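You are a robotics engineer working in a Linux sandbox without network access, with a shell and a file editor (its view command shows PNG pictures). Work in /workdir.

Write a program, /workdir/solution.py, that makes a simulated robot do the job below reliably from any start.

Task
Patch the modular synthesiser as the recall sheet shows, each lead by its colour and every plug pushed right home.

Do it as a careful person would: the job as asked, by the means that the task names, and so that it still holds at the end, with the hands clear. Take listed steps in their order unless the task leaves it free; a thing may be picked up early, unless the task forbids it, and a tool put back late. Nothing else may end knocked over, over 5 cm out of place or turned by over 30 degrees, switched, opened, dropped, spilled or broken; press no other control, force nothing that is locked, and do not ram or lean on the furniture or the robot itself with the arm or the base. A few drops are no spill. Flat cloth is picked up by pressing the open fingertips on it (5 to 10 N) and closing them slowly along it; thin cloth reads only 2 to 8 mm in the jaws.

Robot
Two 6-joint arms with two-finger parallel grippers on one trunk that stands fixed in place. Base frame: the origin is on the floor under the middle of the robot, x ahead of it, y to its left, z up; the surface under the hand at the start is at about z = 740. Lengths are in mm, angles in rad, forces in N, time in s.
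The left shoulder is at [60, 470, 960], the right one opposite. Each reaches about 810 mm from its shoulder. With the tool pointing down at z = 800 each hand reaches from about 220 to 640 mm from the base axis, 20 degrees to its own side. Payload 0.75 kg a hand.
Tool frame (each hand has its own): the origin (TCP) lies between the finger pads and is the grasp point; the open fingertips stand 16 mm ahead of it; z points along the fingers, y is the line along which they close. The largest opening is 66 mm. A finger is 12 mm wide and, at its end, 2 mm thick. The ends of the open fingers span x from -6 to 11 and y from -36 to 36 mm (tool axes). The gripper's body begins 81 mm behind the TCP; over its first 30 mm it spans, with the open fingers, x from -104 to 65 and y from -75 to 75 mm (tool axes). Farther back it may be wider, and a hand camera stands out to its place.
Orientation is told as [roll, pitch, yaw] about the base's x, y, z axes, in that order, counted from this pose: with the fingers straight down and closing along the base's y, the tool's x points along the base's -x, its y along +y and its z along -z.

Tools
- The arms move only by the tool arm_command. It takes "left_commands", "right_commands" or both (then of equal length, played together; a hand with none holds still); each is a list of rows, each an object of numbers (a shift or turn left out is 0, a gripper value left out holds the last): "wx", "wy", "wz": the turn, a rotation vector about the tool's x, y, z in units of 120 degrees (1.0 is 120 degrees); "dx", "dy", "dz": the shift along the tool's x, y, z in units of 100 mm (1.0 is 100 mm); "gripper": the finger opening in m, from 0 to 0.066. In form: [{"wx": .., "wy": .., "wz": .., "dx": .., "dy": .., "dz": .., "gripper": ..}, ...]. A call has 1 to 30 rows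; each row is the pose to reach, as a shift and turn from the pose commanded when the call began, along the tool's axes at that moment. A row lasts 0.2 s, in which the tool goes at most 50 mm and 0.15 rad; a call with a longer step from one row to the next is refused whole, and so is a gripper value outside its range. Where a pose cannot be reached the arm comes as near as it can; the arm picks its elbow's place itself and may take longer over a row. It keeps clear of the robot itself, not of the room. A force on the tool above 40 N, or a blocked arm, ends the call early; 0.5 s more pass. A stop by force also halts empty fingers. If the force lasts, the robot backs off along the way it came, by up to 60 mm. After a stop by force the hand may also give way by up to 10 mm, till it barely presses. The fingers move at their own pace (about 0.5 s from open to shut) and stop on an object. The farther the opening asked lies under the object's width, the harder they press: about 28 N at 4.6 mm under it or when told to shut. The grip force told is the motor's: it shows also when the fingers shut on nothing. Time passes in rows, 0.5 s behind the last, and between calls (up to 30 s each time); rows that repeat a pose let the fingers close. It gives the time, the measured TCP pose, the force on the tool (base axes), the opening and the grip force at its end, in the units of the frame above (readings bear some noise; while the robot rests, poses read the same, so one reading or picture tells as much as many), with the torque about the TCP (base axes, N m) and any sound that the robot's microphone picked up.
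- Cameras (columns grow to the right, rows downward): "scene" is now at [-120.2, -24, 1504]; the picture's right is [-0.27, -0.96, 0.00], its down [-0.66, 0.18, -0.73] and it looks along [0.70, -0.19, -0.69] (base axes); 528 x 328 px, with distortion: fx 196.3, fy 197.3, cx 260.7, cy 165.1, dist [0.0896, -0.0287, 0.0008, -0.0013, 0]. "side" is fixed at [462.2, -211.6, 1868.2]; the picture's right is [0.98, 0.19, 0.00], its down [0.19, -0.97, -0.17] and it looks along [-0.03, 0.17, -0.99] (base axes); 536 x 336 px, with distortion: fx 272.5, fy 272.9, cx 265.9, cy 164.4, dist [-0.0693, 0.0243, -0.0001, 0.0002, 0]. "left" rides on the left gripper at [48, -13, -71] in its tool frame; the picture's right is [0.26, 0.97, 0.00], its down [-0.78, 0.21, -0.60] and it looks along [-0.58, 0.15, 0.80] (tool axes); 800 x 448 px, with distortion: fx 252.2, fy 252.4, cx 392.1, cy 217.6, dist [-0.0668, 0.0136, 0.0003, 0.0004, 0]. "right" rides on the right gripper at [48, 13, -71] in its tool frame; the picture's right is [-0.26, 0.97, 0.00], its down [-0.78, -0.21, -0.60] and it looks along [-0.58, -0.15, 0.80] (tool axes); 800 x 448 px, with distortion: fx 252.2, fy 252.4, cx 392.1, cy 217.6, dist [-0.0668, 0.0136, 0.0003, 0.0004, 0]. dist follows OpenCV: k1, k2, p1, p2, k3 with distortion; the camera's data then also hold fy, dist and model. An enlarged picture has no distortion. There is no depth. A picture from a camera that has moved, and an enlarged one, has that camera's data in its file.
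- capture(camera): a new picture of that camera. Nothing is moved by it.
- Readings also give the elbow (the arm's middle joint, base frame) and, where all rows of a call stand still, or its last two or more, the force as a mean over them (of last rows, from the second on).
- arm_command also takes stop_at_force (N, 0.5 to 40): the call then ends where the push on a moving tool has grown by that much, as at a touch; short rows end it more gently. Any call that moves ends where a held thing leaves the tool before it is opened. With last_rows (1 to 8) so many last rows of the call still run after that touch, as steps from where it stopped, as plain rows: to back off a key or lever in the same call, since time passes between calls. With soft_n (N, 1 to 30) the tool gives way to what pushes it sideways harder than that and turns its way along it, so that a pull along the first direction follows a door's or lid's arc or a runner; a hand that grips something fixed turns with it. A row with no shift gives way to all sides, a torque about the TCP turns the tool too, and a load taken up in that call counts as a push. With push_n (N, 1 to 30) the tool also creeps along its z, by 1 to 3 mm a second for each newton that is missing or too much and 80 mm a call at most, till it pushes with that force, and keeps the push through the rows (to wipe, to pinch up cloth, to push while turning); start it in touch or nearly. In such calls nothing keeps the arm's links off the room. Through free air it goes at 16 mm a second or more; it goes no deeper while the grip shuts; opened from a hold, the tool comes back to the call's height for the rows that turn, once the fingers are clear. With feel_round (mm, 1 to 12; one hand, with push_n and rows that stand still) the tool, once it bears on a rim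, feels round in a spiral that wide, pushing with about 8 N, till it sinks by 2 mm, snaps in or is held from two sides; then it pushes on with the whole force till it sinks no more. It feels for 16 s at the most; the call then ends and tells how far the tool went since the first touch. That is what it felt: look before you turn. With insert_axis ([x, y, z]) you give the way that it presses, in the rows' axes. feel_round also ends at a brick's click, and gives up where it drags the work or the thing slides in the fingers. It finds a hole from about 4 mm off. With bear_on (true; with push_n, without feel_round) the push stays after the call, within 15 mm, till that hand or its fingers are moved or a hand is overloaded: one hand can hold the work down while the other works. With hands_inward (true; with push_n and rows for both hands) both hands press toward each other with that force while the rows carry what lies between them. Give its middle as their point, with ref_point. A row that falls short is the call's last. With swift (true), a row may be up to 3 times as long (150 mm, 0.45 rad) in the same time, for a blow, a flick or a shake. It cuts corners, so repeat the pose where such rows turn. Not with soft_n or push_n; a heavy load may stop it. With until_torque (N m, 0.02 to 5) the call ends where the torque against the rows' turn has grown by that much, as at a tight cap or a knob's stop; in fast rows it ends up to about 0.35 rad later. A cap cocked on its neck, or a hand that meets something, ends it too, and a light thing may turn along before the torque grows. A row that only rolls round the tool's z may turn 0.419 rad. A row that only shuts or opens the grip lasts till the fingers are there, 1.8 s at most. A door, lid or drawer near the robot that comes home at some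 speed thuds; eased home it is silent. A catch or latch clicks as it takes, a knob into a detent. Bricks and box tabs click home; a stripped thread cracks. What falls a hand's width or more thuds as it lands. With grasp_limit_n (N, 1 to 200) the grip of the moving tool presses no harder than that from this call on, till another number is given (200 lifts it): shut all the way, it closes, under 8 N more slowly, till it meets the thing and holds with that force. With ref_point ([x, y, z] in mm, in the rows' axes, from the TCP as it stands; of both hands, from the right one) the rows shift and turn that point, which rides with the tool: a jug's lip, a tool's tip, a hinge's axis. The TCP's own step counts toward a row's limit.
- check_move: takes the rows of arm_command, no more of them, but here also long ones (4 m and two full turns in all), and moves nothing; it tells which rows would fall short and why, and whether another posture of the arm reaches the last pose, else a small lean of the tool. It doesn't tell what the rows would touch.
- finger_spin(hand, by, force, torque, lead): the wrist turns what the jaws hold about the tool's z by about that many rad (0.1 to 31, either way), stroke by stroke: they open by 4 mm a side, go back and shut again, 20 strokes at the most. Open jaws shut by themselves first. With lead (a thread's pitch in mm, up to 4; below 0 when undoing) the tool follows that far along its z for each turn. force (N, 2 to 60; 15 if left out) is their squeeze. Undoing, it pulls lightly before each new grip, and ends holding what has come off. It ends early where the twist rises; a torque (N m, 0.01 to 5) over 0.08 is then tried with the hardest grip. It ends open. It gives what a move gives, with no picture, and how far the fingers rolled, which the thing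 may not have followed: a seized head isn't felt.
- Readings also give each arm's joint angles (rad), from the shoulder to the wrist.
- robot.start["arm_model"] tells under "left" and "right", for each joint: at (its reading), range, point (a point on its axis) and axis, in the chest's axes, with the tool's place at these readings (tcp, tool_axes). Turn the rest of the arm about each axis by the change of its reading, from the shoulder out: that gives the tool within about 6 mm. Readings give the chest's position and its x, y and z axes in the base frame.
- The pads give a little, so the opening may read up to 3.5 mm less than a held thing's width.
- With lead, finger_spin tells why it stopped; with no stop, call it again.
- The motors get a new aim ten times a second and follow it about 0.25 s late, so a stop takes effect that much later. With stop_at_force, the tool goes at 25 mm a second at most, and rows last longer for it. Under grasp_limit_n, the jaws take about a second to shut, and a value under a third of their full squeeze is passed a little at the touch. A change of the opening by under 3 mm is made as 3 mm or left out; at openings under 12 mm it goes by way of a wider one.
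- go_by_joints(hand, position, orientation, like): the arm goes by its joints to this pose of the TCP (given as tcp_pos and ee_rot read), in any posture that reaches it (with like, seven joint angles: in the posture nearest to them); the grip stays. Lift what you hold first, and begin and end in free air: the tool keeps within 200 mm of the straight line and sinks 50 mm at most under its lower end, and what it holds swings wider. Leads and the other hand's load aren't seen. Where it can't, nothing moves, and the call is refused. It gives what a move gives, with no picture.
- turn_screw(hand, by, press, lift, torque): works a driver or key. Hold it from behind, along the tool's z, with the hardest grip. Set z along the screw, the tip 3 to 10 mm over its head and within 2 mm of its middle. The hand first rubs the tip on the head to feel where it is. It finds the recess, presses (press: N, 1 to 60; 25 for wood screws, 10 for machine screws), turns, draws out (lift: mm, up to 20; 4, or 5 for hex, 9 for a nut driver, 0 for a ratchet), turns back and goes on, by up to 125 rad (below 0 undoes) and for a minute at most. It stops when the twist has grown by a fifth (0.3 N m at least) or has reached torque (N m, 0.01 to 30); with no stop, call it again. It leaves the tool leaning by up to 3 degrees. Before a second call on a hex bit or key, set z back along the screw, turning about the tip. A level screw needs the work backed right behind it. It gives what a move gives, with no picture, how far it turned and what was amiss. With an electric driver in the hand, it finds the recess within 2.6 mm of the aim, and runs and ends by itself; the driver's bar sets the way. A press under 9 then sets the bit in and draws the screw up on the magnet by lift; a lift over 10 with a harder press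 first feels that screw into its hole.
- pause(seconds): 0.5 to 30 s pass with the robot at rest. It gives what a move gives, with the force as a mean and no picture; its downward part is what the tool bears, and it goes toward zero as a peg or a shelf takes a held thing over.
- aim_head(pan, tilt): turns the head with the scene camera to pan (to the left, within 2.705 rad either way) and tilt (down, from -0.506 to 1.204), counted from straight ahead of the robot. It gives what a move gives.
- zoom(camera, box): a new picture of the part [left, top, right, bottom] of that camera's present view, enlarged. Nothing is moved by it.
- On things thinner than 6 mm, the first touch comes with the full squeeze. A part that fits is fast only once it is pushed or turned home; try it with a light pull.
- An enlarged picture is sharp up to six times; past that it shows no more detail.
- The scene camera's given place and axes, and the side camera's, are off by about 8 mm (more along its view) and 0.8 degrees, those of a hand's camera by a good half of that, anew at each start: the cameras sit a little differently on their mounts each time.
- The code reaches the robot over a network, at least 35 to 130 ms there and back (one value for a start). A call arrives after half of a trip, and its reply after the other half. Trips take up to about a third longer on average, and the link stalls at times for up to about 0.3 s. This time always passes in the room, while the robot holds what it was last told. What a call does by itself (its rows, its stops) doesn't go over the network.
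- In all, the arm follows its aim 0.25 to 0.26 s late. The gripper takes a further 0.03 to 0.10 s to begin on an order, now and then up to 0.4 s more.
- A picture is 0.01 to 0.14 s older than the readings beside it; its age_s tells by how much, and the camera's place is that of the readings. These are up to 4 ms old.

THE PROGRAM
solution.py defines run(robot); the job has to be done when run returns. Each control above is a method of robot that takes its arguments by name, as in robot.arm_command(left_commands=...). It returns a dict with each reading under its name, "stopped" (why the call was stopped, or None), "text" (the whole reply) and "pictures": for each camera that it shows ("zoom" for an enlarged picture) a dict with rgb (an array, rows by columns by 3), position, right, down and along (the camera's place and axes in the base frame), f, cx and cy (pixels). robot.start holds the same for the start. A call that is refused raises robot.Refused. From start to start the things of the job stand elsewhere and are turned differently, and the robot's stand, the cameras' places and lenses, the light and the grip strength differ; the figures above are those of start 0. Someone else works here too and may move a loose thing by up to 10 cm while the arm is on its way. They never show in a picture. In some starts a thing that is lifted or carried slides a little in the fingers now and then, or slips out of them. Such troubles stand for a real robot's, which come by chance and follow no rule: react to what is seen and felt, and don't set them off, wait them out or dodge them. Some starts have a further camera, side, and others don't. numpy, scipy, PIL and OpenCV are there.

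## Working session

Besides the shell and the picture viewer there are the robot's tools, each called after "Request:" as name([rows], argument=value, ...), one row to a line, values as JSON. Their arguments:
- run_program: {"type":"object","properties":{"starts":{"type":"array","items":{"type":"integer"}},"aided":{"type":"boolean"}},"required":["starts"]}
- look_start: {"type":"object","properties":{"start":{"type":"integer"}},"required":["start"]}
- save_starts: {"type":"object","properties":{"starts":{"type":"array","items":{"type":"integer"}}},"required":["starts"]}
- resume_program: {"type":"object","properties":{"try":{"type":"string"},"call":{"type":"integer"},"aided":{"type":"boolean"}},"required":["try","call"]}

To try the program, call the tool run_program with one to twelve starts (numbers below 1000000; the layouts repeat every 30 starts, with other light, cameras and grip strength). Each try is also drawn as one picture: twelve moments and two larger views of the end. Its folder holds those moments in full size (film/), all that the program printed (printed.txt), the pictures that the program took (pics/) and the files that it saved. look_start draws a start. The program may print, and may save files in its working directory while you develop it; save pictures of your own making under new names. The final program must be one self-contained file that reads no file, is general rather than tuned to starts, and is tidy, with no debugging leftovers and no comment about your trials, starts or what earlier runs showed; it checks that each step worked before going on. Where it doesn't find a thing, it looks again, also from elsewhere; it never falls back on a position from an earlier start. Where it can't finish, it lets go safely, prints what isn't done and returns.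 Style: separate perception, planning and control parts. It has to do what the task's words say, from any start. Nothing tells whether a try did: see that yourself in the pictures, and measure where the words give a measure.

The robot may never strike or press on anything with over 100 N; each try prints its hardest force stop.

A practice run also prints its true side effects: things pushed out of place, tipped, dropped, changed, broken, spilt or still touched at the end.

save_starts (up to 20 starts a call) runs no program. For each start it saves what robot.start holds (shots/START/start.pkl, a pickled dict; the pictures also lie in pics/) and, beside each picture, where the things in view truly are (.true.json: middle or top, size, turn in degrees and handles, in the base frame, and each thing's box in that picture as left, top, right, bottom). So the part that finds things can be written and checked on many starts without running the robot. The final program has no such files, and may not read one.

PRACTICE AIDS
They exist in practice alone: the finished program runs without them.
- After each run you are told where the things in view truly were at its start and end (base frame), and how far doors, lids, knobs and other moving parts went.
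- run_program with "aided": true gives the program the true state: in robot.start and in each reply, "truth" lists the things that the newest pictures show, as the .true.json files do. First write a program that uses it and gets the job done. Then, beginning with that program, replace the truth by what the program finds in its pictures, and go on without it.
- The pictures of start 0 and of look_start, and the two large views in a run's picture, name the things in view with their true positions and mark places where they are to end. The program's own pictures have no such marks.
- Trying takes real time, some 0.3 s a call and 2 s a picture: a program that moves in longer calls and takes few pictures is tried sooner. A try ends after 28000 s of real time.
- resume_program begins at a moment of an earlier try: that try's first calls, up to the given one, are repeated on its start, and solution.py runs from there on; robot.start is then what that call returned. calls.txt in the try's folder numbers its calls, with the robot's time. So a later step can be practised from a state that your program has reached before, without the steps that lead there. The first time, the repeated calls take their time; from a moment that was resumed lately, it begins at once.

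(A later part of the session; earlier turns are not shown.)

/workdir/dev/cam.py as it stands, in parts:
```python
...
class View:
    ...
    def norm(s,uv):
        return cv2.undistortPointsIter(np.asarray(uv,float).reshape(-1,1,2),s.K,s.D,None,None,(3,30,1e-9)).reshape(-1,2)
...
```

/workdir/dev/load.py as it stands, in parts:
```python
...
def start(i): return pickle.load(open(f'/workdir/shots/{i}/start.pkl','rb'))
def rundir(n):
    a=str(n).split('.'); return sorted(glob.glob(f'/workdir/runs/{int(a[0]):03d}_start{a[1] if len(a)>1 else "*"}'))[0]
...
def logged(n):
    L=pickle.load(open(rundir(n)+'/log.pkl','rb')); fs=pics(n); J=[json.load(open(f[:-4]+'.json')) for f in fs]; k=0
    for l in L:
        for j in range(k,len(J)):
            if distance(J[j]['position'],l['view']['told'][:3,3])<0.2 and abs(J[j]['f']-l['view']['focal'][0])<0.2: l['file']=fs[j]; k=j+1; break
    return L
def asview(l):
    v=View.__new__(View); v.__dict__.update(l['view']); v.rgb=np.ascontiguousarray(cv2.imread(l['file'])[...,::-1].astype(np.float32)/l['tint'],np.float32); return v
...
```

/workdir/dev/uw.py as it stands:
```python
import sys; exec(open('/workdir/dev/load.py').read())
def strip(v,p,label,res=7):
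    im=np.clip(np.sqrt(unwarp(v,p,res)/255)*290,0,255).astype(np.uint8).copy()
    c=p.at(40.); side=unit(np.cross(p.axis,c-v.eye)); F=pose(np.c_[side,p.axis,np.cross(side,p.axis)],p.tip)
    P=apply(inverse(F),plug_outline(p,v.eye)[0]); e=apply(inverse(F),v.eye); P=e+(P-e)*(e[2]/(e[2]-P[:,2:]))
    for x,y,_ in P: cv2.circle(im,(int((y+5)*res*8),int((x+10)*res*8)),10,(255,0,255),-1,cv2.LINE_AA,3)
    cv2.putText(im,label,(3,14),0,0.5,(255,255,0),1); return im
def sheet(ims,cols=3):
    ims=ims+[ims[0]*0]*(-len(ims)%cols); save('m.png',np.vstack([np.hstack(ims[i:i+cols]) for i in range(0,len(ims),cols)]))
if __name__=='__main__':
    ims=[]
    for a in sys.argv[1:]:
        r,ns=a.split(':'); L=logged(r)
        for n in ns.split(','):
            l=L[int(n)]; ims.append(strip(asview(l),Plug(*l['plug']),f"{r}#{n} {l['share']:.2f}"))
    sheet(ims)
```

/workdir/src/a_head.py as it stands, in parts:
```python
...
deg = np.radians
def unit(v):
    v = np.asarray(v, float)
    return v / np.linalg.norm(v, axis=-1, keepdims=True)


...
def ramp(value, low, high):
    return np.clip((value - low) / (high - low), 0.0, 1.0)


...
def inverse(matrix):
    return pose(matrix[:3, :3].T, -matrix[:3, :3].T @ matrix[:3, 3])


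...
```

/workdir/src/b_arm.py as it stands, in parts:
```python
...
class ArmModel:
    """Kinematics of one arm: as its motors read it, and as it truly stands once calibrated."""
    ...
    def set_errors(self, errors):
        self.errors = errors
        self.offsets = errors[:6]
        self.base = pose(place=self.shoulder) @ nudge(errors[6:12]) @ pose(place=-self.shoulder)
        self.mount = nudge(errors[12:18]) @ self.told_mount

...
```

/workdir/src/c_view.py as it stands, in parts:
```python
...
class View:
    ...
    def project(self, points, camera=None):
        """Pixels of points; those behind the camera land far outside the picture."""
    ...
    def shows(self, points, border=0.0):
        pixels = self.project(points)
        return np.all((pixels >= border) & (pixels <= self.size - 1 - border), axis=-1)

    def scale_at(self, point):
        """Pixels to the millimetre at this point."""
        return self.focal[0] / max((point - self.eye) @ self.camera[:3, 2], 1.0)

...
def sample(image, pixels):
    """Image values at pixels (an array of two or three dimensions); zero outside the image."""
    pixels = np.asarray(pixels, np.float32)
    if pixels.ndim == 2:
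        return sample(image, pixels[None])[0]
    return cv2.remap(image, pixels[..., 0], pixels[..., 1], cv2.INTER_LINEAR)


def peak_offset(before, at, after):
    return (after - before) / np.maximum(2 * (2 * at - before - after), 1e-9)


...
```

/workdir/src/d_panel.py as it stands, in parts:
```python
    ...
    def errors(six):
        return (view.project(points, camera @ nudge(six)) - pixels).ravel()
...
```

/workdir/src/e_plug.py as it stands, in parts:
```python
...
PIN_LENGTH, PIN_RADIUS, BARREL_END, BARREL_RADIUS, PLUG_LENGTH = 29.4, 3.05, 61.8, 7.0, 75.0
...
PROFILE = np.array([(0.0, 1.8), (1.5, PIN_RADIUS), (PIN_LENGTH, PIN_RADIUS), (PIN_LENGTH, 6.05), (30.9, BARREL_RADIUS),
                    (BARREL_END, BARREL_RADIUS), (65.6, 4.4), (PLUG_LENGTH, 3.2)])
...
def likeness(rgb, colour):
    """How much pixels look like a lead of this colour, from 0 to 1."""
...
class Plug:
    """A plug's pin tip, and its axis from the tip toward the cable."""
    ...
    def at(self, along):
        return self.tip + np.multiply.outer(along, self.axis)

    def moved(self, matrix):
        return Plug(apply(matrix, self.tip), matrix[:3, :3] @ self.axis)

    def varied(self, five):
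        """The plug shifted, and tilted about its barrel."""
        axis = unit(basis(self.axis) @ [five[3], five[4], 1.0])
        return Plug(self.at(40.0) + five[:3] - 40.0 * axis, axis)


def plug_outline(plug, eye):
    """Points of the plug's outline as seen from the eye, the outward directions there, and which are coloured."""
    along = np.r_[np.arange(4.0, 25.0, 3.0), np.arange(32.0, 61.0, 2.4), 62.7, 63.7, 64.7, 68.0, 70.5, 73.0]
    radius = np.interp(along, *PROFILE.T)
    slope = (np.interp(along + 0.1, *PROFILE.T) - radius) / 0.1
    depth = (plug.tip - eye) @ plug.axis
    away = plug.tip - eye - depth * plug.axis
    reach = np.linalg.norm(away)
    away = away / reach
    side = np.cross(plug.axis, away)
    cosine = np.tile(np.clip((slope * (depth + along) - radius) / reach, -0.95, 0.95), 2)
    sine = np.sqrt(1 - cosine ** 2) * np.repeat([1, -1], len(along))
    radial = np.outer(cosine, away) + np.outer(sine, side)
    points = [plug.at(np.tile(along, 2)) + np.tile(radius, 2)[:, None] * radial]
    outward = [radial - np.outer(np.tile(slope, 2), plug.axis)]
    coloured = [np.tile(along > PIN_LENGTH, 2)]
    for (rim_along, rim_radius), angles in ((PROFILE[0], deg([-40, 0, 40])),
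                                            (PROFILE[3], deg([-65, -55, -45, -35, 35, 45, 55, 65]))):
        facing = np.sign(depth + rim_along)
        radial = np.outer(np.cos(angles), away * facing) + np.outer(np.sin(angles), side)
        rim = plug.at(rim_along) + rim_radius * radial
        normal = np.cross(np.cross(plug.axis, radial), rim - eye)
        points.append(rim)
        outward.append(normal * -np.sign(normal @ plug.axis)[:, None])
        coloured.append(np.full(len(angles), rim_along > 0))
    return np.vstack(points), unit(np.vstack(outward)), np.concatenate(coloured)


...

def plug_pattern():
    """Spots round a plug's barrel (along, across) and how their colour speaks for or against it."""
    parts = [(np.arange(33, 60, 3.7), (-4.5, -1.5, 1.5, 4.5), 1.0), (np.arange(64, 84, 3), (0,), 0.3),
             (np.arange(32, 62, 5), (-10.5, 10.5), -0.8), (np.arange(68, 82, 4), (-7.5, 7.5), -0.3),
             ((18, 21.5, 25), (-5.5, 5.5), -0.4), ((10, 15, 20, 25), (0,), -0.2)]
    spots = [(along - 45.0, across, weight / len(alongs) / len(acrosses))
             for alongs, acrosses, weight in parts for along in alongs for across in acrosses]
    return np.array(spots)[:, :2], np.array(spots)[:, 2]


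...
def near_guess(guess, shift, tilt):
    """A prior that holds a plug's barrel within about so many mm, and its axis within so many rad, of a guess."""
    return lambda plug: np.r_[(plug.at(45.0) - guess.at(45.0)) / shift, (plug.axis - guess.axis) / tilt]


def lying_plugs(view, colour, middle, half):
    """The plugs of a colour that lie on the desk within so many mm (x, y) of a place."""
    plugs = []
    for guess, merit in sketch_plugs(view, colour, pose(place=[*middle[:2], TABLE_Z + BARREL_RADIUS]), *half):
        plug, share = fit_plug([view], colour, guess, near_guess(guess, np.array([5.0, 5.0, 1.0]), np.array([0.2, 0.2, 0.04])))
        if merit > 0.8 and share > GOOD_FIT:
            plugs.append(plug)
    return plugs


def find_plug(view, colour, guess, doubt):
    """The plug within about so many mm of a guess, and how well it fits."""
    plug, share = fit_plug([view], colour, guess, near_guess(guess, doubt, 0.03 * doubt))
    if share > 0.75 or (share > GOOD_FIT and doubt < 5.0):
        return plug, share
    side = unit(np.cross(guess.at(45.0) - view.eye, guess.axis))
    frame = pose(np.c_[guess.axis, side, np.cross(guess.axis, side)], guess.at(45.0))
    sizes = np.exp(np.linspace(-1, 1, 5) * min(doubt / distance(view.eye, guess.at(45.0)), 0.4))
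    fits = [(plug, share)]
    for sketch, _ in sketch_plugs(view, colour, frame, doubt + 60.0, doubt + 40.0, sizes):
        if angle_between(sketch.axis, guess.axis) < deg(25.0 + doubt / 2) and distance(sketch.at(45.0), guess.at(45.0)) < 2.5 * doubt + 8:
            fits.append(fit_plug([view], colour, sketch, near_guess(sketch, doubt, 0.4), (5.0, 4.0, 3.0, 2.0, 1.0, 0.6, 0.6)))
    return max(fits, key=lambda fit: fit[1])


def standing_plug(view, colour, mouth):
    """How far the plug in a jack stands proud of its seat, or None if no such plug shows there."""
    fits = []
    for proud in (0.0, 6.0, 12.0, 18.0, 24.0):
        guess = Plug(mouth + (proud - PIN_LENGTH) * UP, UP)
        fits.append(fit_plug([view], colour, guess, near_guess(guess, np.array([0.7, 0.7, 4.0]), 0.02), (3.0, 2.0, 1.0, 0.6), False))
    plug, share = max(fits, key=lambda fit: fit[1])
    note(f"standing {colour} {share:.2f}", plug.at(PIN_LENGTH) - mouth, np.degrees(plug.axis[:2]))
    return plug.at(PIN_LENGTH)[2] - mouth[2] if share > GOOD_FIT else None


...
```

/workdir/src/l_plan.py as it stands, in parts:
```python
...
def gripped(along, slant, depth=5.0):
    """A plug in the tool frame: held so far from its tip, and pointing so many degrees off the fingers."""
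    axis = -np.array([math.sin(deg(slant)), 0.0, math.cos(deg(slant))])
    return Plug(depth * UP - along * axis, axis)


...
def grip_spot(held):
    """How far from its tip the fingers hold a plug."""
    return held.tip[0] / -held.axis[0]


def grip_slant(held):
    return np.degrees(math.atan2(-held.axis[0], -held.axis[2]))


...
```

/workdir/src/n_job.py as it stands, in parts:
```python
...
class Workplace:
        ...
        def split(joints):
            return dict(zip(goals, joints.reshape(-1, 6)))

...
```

View /workdir/tmp/m.png

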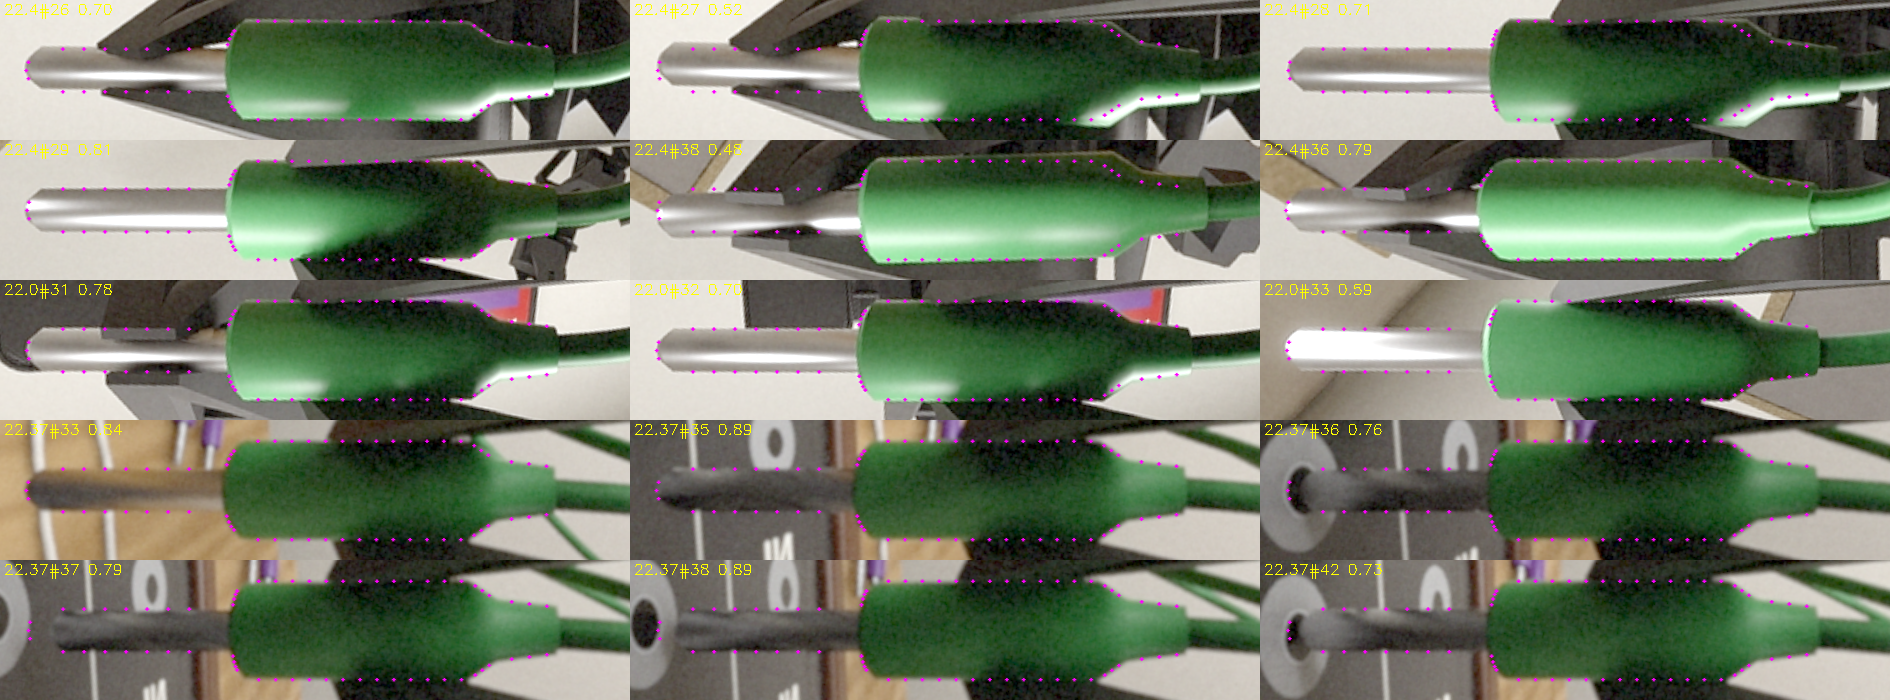

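```bash
cd /workdir; cp src/e_plug.py tmp/e_plug_old.py; python3 - <<'E'
def between(s,a,b,new):
    i=s.index(a); j=s.index(b,i) if b else len(s); return s[:i]+new+s[j:]
f='src/e_plug.py'; s=open(f).read()
s=between(s,'def plug_outline','def plug_pattern','''# Where a plug's outline is traced: along both its sides, and round three rims (distance, radius, facing, angles).
SIDE_SPOTS = np.r_[np.arange(4.0, 25.0, 3.0), np.arange(32.0, 61.0, 2.4), 62.7, 63.7, 64.7, 68.0, 70.5, 73.0]
RIMS = ((*PROFILE[0], -1, deg([-50, -20, 20, 50])), (*PROFILE[3], -1, deg([-65, -55, -45, -35, 35, 45, 55, 65])),
        (*PROFILE[-1], 1, deg([-45, -15, 15, 45])))
OUTLINE_SPOTS = np.concatenate([SIDE_SPOTS, SIDE_SPOTS] + [np.full(len(rim[3]), rim[0]) for rim in RIMS])
ON_PIN = OUTLINE_SPOTS < PIN_LENGTH


def plug_outline(plug, eye):
    """Points of the plug's outline as seen from the eye, and the outward directions there."""
    along, radius = np.tile(SIDE_SPOTS, 2), np.tile(np.interp(SIDE_SPOTS, *PROFILE.T), 2)
    slope = (np.interp(along + 0.1, *PROFILE.T) - radius) / 0.1
    depth = (plug.tip - eye) @ plug.axis
    away = plug.tip - eye - depth * plug.axis
    cosine = np.clip((slope * (depth + along) - radius) / np.linalg.norm(away), -0.95, 0.95)
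    sine = np.sqrt(1 - cosine ** 2) * np.repeat([1, -1], len(SIDE_SPOTS))
    away, side = unit(away), unit(np.cross(plug.axis, away))
    radial = np.outer(cosine, away) + np.outer(sine, side)
    points, outward = [plug.at(along) + radius[:, None] * radial], [radial - np.outer(slope, plug.axis)]
    for rim_along, rim_radius, facing, angles in RIMS:
        radial = np.outer(np.cos(angles), away * -facing * np.sign(depth + rim_along)) + np.outer(np.sin(angles), side)
        points.append(plug.at(rim_along) + rim_radius * radial)
        normal = np.cross(np.cross(plug.axis, radial), points[-1] - eye)
        outward.append(normal * facing * np.sign(normal @ plug.axis)[:, None])
    return np.vstack(points), unit(np.vstack(outward))


class EdgeFinder:
    """Finds what may be a plug's edges in a view, near those of a guess."""

    def __init__(self, view, colour):
        self.view = view
        self.image = cv2.GaussianBlur(np.sqrt(view.rgb + 4.0), (0, 0), 0.8)
        self.colour = colour

    def find(self, plug, reach):
        """For each point of the outline its pixel, its normal, and the offsets (mm) and strengths of some edges."""
        points, outward = plug_outline(plug, self.view.eye)
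        pixels = self.view.project(points)
        along = self.view.project(points + 0.1 * np.cross(unit(points - self.view.eye), outward)) - pixels
        along /= np.maximum(np.linalg.norm(along, axis=1, keepdims=True), 1e-9)
        normals = np.c_[along[:, 1], -along[:, 0]]
        normals *= np.sign(np.sum(normals * (self.view.project(points + 0.1 * outward) - pixels), axis=1))[:, None]
        scale = self.view.scale_at(plug.at(40.0))
        inset, half = max(round(2.6 * scale), 4), math.ceil(2 * max(reach * scale, 2.0))
        steps = np.arange(-half - inset, half + inset + 1) / 2
        lines = pixels[:, None] + steps[None, :, None] * normals[:, None]
        spread = np.where(np.arange(len(points)) < 2 * len(SIDE_SPOTS), 0.5, 0.2)[:, None, None] * scale * along[:, None]
        profile = np.mean([sample(self.image, lines + share * spread) for share in (-1.5, -0.5, 0.5, 1.5)], axis=0)

        def beside(values, offset):
            return values[:, inset + offset:len(steps) - inset + offset]

        step, like = np.linalg.norm(beside(profile, 2) - beside(profile, -2), axis=2), likeness(profile ** 2 - 4.0, self.colour)
        inside, outside = np.maximum(beside(like, -inset), beside(like, -inset // 2)), beside(like, max(inset // 2, 4))
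        fitting = np.select([ON_PIN[:, None], OUTLINE_SPOTS[:, None] == PLUG_LENGTH],
                            [0.6 * (1.0 - 0.8 * inside) * (1.0 - 0.8 * outside), 0.6 * inside], (0.3 + 0.7 * inside) * (1.0 - 0.8 * outside))
        peaks = (step[:, 1:-1] >= step[:, :-2]) & (step[:, 1:-1] > step[:, 2:])
        strength = (ramp(step, 0.25, 1.2) * fitting)[:, 1:-1] * peaks * self.view.shows(points, 3.0)[:, None]
        places = steps[inset + 1:-inset - 1] + peak_offset(step[:, :-2], step[:, 1:-1], step[:, 2:]).clip(-1, 1) / 2
        best = np.argsort(-strength, axis=1)[:, :5]
        return pixels, normals / scale, np.take_along_axis(places, best, 1) / scale, np.take_along_axis(strength, best, 1)


def linearised(plug, errors):
    """The errors of a plug, and their slopes along its five freedoms."""
    now = errors(plug)
    return now, np.array([(errors(plug.varied(step)) - now) / step.sum() for step in np.diag([0.01] * 3 + [0.0002] * 2)]).T


def fit_plug(view, colour, guess, prior, reaches=(4.0, 2.0, 0.8), with_pin=True):
    """Draws a guess onto the plug's edges; returns the plug and the share of its outline that lies on edges."""
    finder, plug, counted = EdgeFinder(view, colour), guess, ~ON_PIN | with_pin
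    finest = max(0.11, 0.35 / view.scale_at(plug.at(40.0)))
    for reach in reaches:
        pixels, normals, offsets, strengths = finder.find(plug, reach)
        strengths *= counted[:, None]
        _, slopes = linearised(plug, lambda p: np.sum((view.project(plug_outline(p, view.eye)[0]) - pixels) * normals, axis=1))
        misfit, pulls = linearised(plug, prior)
        stiffness = pulls.T @ pulls
        scatter = np.linalg.cholesky(np.linalg.inv(slopes.T @ slopes / len(slopes) / (0.25 * reach) ** 2 + stiffness))
        moves = np.random.default_rng(0).normal(size=(40, 5)) @ scatter.T * np.linspace(0.0, 1.2, 40)[:, None]
        for noise in np.r_[np.geomspace(max(0.15 * reach, finest), finest, 7), finest, finest]:
            support = strengths * np.exp(-0.5 * ((offsets - (moves @ slopes.T)[..., None]) / (1.5 * noise)) ** 2)
            weights = support / (support.sum(axis=2, keepdims=True) + 0.08) / (1.5 * noise) ** 2
            moves = np.linalg.solve((slopes.T * weights.sum(axis=2)[:, None]) @ slopes + stiffness,
                                    ((weights * offsets).sum(axis=2) @ slopes - misfit @ pulls)[..., None])[..., 0]
        best = np.argmax(np.log(support.sum(axis=2) + 0.08).sum(axis=1) - 0.5 * ((moves @ pulls.T + misfit) ** 2).sum(axis=1))
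        plug = plug.varied(moves[best])
    shown = view.shows(plug_outline(plug, view.eye)[0], 3.0) & counted
    return plug, ramp(support[best].sum(axis=1), 0.03, 0.2).sum() / max(shown.sum(), counted.sum() / 2)


''')
s=s.replace('fit_plug([view], ','fit_plug(view, ').replace(', (5.0, 4.0, 3.0, 2.0, 1.0, 0.6, 0.6)',', (5.0, 3.0, 2.0, 0.8)').replace('(3.0, 2.0, 1.0, 0.6), False','(4.0, 1.5), False')
open(f,'w').write(s)
E
cat > dev/fitchk.py <<'E'
exec(open('/workdir/dev/uw.py').read().split("if __name__")[0])
np.set_printoptions(precision=1,suppress=True,linewidth=200)
rng=np.random.default_rng(0); t0=time.time(); cnt=0; ims=[]
for r in sys.argv[1:]:
    L=logged(r); last=None
    for n,l in enumerate(L):
        if l['tag']!='check_grip' or 'plug' not in l: continue
        v=asview(l); m=ArmModel(l['side'],start(0)); err=pickle.load(open(rundir(r)+'/cal.pkl','rb'))['err'][l['side']]; m.set_errors(err); T=v.camera@inverse(m.mount)
        g=Plug(*l['plug']); out=[]
        for k in range(4):
            h=g.moved(inverse(T)); g2=gripped(grip_spot(h)+rng.normal()*1.5,grip_slant(h)+rng.normal()*2,h.at(grip_spot(h))[2]+rng.normal()*1.5).moved(T)
            p,s=fit_plug(v,l['colour'],g2,near_guess(g2,3.,.09)); h=p.moved(inverse(T)); out.append([grip_spot(h),grip_slant(h),*h.at(grip_spot(h))[1:],np.degrees(h.axis[1]),100*s]); cnt+=1
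        out=np.array(out); print(r,n,l['side'][0],np.median(out,0),'spread',np.ptp(out,axis=0)[[1,3]] if np.ptp(out,axis=0)[[1,3]].max()>.3 else '')
print((time.time()-t0)/cnt)
E
python3 dev/fitchk.py 22.4 22.0 22.37 22.31
```

```text
/workdir/src/e_plug.py:27: RuntimeWarning: divide by zero encountered in log
  angle, saturation = hue_and_saturation(np.log(np.asarray(rgb, np.float32) + 4.0))
/workdir/src/e_plug.py:20: RuntimeWarning: invalid value encountered in subtract
  red, blue = logs[..., 0] - logs[..., 1], logs[..., 2] - logs[..., 1]
Traceback (most recent call last):
  File "/workdir/dev/fitchk.py", line 12, in <module>
    p,s=fit_plug(v,l['colour'],g2,near_guess(g2,3.,.09)); h=p.moved(inverse(T)); out.append([grip_spot(h),grip_slant(h),*h.at(grip_spot(h))[1:],np.degrees(h.axis[1]),100*s]); cnt+=1
        ~~~~~~~~^^^^^^^^^^^^^^^^^^^^^^^^^^^^^^^^^^^^^^^^
  File "/workdir/src/e_plug.py", line 129, in fit_plug
    pixels, normals, offsets, strengths = finder.find(plug, reach)
                                          ~~~~~~~~~~~^^^^^^^^^^^^^
  File "/workdir/src/e_plug.py", line 98, in find
    inset, half = max(round(2.6 * scale), 4), math.ceil(2 * max(reach * scale, 2.0))
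                      ~~~~~^^^^^^^^^^^^^
ValueError: cannot convert float NaN to integer
```

```bash
cd /workdir; sed -i 's/likeness(profile \*\* 2 - 4.0, self.colour)/likeness(np.maximum(profile ** 2 - 4.0, 0.0), self.colour)/' src/e_plug.py; python3 dev/fitchk.py 22.4 22.0 22.37 22.31
```

```text
22.4 21 r [ 11.9 -59.5  -0.1  11.4   0.5  78.1] spread 
22.4 22 r [ 12.1 -60.2  -0.1  11.5   0.4  84.1] spread 
22.4 23 r [ 11.8 -60.2   0.   11.2   0.2  91.2] spread 
22.4 27 l [46.9 51.2  0.6  8.   0.7 66.4] spread [3.3 6.3]
22.4 28 l [46.7 51.6  0.6  8.2  0.7 80.7] spread 
22.4 29 l [46.7 51.3  0.5  8.2  0.6 77.3] spread 
22.4 33 r [ 13.3 -70.   -0.2   9.3   0.7  73.8] spread 
22.4 34 r [ 13.3 -70.3  -0.2   9.3   0.6  84.5] spread 
22.4 35 r [ 13.3 -70.4  -0.    9.3   0.4  86.9] spread [3.  5.5]
22.0 25 r [ 14.  -90.4  -0.1   8.7   0.6  82.6] spread 
22.0 26 r [ 14.  -89.   -0.    8.5   0.8  82.2] spread 
22.0 27 r [ 14.  -88.3   0.    8.7   0.3  83.7] spread [0.4 0.2]
22.0 31 l [50.1 50.8  0.3  4.1  0.9 79.1] spread 
22.0 32 l [50.3 50.4  0.2  3.9  0.7 83.3] spread 
22.0 33 l [49.2 52.1  0.2  5.2 -0.2 82.4] spread 
22.37 21 r [ 15.1 -89.6  -0.1   8.8   0.3  88. ] spread 
22.37 22 r [ 14.8 -89.    0.    8.7   0.3  90.5] spread 
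22.37 23 r [ 14.8 -89.2   0.    8.7   0.1  88.6] spread 
22.37 32 l [53.8 51.3  0.4  5.5 -0.3 82.9] spread [1.  0.3]
22.37 33 l [53.9 51.1  0.4  5.5 -0.2 80.7] spread 
22.37 35 l [53.7 51.8  0.4  5.6 -0.2 74. ] spread 
22.37 36 l [53.9 53.   0.4  5.4 -0.  73.7] spread 
22.37 37 l [54.  51.4  0.4  5.5 -0.4 72.8] spread [7.8 4.1]
22.37 38 l [53.9 52.9  0.4  5.5 -0.1 75.4] spread [0.3 0.1]
22.37 39 l [53.7 53.6  0.4  5.7 -0.  74.8] spread [3.6 0.8]
22.37 40 l [53.5 53.6  0.4  6.   0.  73.3] spread 
22.37 41 l [53.6 54.   0.5  6.  -0.  68.7] spread 
22.37 42 l [53.5 54.1  0.4  5.8  0.  74.1] spread 
22.31 21 r [ 15.7 -90.7   0.2   8.3  -0.2  78.6] spread 
22.31 22 r [ 15.6 -90.2   0.4   8.   -0.3  80.3] spread 
22.31 23 r [ 15.5 -90.2   0.5   7.8  -0.7  77.1] spread 
22.31 27 l [45.7 50.6  0.1  6.4  0.  71.4] spread 
22.31 28 l [45.5 50.6  0.1  7.  -0.  77.2] spread 
22.31 29 l [44.9 52.2  0.1  7.7  0.2 69.7] spread [2.2 1.4]
22.31 38 r [49.  50.7  0.1  4.3 -0.4 89.9] spread 
22.31 39 l [44.7 51.7  0.1  8.6 -0.6 74.9] spread [0.7 1.7]
22.31 41 l [44.9 51.7  0.1  7.8 -0.6 72.2] spread 
22.31 42 l [45.1 51.9  0.   7.4 -0.4 77.2] spread 
0.030592410187972218
```

```bash
cd /workdir; cat > tmp/a.py <<'E'
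exec(open('/workdir/dev/uw.py').read().split("if __name__")[0])
np.set_printoptions(precision=1,suppress=True,linewidth=200)
rng=np.random.default_rng(0); ims=[]
for r,n in (('22.4',27),('22.4',35),('22.37',37),('22.31',29),('22.31',39)):
    l=logged(r)[n]; v=asview(l); m=ArmModel(l['side'],start(0)); m.set_errors(pickle.load(open(rundir(r)+'/cal.pkl','rb'))['err'][l['side']]); T=v.camera@inverse(m.mount)
    g=Plug(*l['plug']); out=[]
    for k in range(14):
        h=g.moved(inverse(T)); g2=gripped(grip_spot(h)+rng.normal()*1.5,grip_slant(h)+rng.normal()*2,h.at(grip_spot(h))[2]+rng.normal()*1.5).moved(T)
        p,s=fit_plug(v,l['colour'],g2,near_guess(g2,3.,.09)); h=p.moved(inverse(T)); out.append((s,p,np.array([grip_spot(h),grip_slant(h),*h.at(grip_spot(h))[1:],100*s])))
    out.sort(key=lambda o:-o[0]); print(r,n,[str(o[2][[1,3,4]]) for o in out[::2]])
    ims+=[strip(v,out[k][1],str(out[k][2])) for k in (0,9,-1)]
sheet(ims)
E
python3 tmp/a.py
```

```text
22.4 27 ['[51.2  8.  67.8]', '[51.3  8.1 66.5]', '[51.2  8.  66.4]', '[50.4  6.5 65.8]', '[50.4  6.5 65.7]', '[50.4  6.5 65.6]', '[51.2  7.8 65.2]']
22.4 35 ['[-70.4   9.3  87.2]', '[-70.4   9.3  87.1]', '[-70.4   9.3  87. ]', '[-73.3  14.9  66.1]', '[-73.4  14.8  65.5]', '[-73.8  14.1  65.1]', '[-72.2  15.2  63. ]']
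22.37 37 ['[51.3  5.4 73.6]', '[51.5  5.5 72.9]', '[51.2  5.4 72.8]', '[51.9  5.6 72.7]', '[51.3  5.4 72.4]', '[51.2  5.3 72.2]', '[51.5  5.5 72.1]']
22.31 29 ['[51.2  7.  71.2]', '[51.2  7.  71. ]', '[51.2  7.  71. ]', '[53.3  8.3 69.8]', '[53.3  8.3 69.7]', '[53.3  8.3 69.5]', '[51.1  6.9 69.2]']
22.31 39 ['[51.4  7.8 76.1]', '[51.4  7.8 75.9]', '[51.3  7.7 75.9]', '[51.3  7.7 75.7]', '[52.1  9.4 74.2]', '[52.1  9.4 74.2]', '[52.   9.3 74. ]']
```

View /workdir/tmp/m.png

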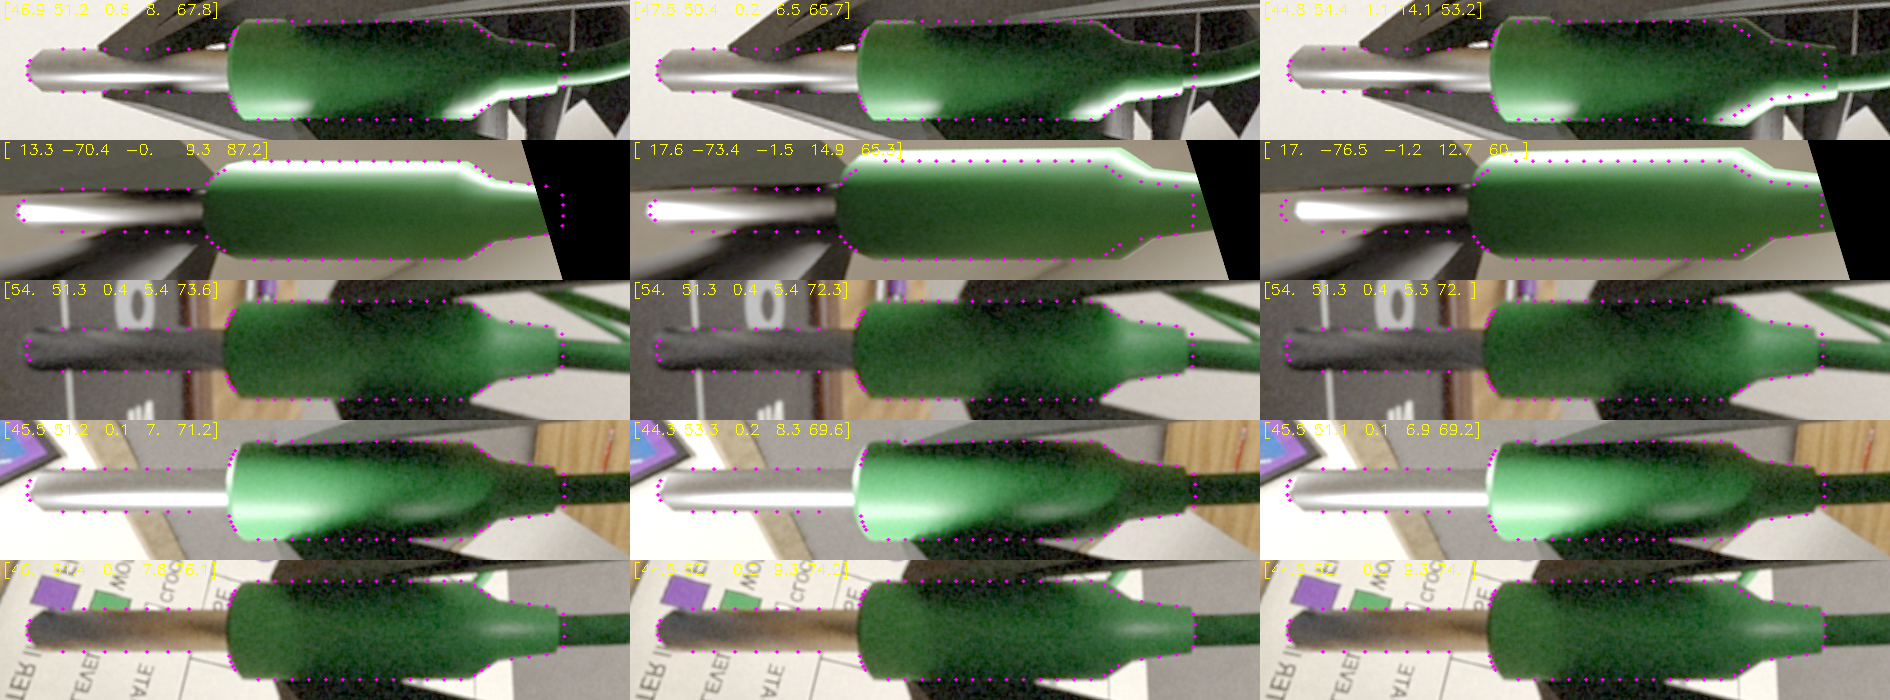

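```bash
cd /workdir; python3 - <<'E'
f='src/e_plug.py'; s=open(f).read()
s=s.replace("size=(40, 5)) @ scatter.T * np.linspace(0.0, 1.2, 40)[:, None]","size=(150, 5)) @ scatter.T * np.linspace(0.0, 1.3, 150)[:, None]")
s=s.replace("max(0.15 * reach, finest), finest, 7)","max(0.1 * reach, finest), finest, 6)").replace("reaches=(4.0, 2.0, 0.8)","reaches=(4.0, 3.0, 1.5)").replace("(5.0, 3.0, 2.0, 0.8)","(5.0, 4.0, 3.0, 1.5)")
open(f,'w').write(s)
E
cat > dev/resid.py <<'E'
exec(open('/workdir/dev/load.py').read())
R=[]
for r in ('22.4','22.0','22.37','22.31','22.33','22.35'):
    for l in logged(r):
        if 'plug' in l and l['share']>.6:
            v=asview(l); g=Plug(*l['plug'])
            if v.scale_at(g.at(40.))<3: continue
            p,s=fit_plug(v,l['colour'],g,near_guess(g,3.,.09))
            if s<.75: continue
            _,_,o,st=EdgeFinder(v,l['colour']).find(p,1.5); k=np.argmax(st*np.exp(-.5*(o/.8)**2),1); i=np.arange(len(k)); R.append((np.where(st[i,k]>.25,o[i,k],np.nan),(v.eye-p.tip)@p.axis))
n=len(SIDE_SPOTS)
for name,sel in (('push',lambda d:d>55),('other',lambda d:d<=55)):
    M=np.nanmedian([r for r,d in R if sel(d)],0); print(name,sum(sel(d) for r,d in R),'\n side',(M[:n]+M[n:2*n])/2,'\n rims',M[2*n:])
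E
python3 dev/resid.py
```

```text
push 81 
 side [-0.07 -0.08 -0.1  -0.07 -0.04 -0.04 -0.05 -0.05 -0.04 -0.04 -0.04 -0.02 -0.   -0.01 -0.01 -0.   -0.01 -0.01 -0.03 -0.04  0.01  0.03  0.06 -0.01 -0.01  0.  ] 
 rims [ 0.01  0.01  0.01 -0.01  0.06  0.01  0.02 -0.01  0.    0.01  0.01  0.05 -1.08 -1.07 -0.88 -0.65]
numpy/lib/_nanfunctions_impl.py:1214: RuntimeWarning: Mean of empty slice
  return np.nanmean(a, axis, out=out, keepdims=keepdims)
Traceback (most recent call last):
  File "/workdir/dev/resid.py", line 13, in <module>
    M=np.nanmedian([r for r,d in R if sel(d)],0); print(name,sum(sel(d) for r,d in R),'\n side',(M[:n]+M[n:2*n])/2,'\n rims',M[2*n:])
                                                                                                 ~^^^^
IndexError: invalid index to scalar variable.
```

```bash
cd /workdir; python3 - <<'E'
exec(open('/workdir/dev/load.py').read())
import cv2
im=cv2.imread('runs/022_start0/film.png'); print(im.shape); print(sorted(glob.glob('runs/022_start0/film/*')))
E
```

```text
(1000, 1280, 3)
['runs/022_start0/film/00_0s.png', 'runs/022_start0/film/01_13s.png', 'runs/022_start0/film/02_25s.png', 'runs/022_start0/film/03_49s.png', 'runs/022_start0/film/04_61s.png', 'runs/022_start0/film/05_73s.png', 'runs/022_start0/film/06_86s.png', 'runs/022_start0/film/07_98s.png', 'runs/022_start0/film/08_110s.png', 'runs/022_start0/film/09_136s.png', 'runs/022_start0/film/10_155s.png', 'runs/022_start0/film/11_156s.png']
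```

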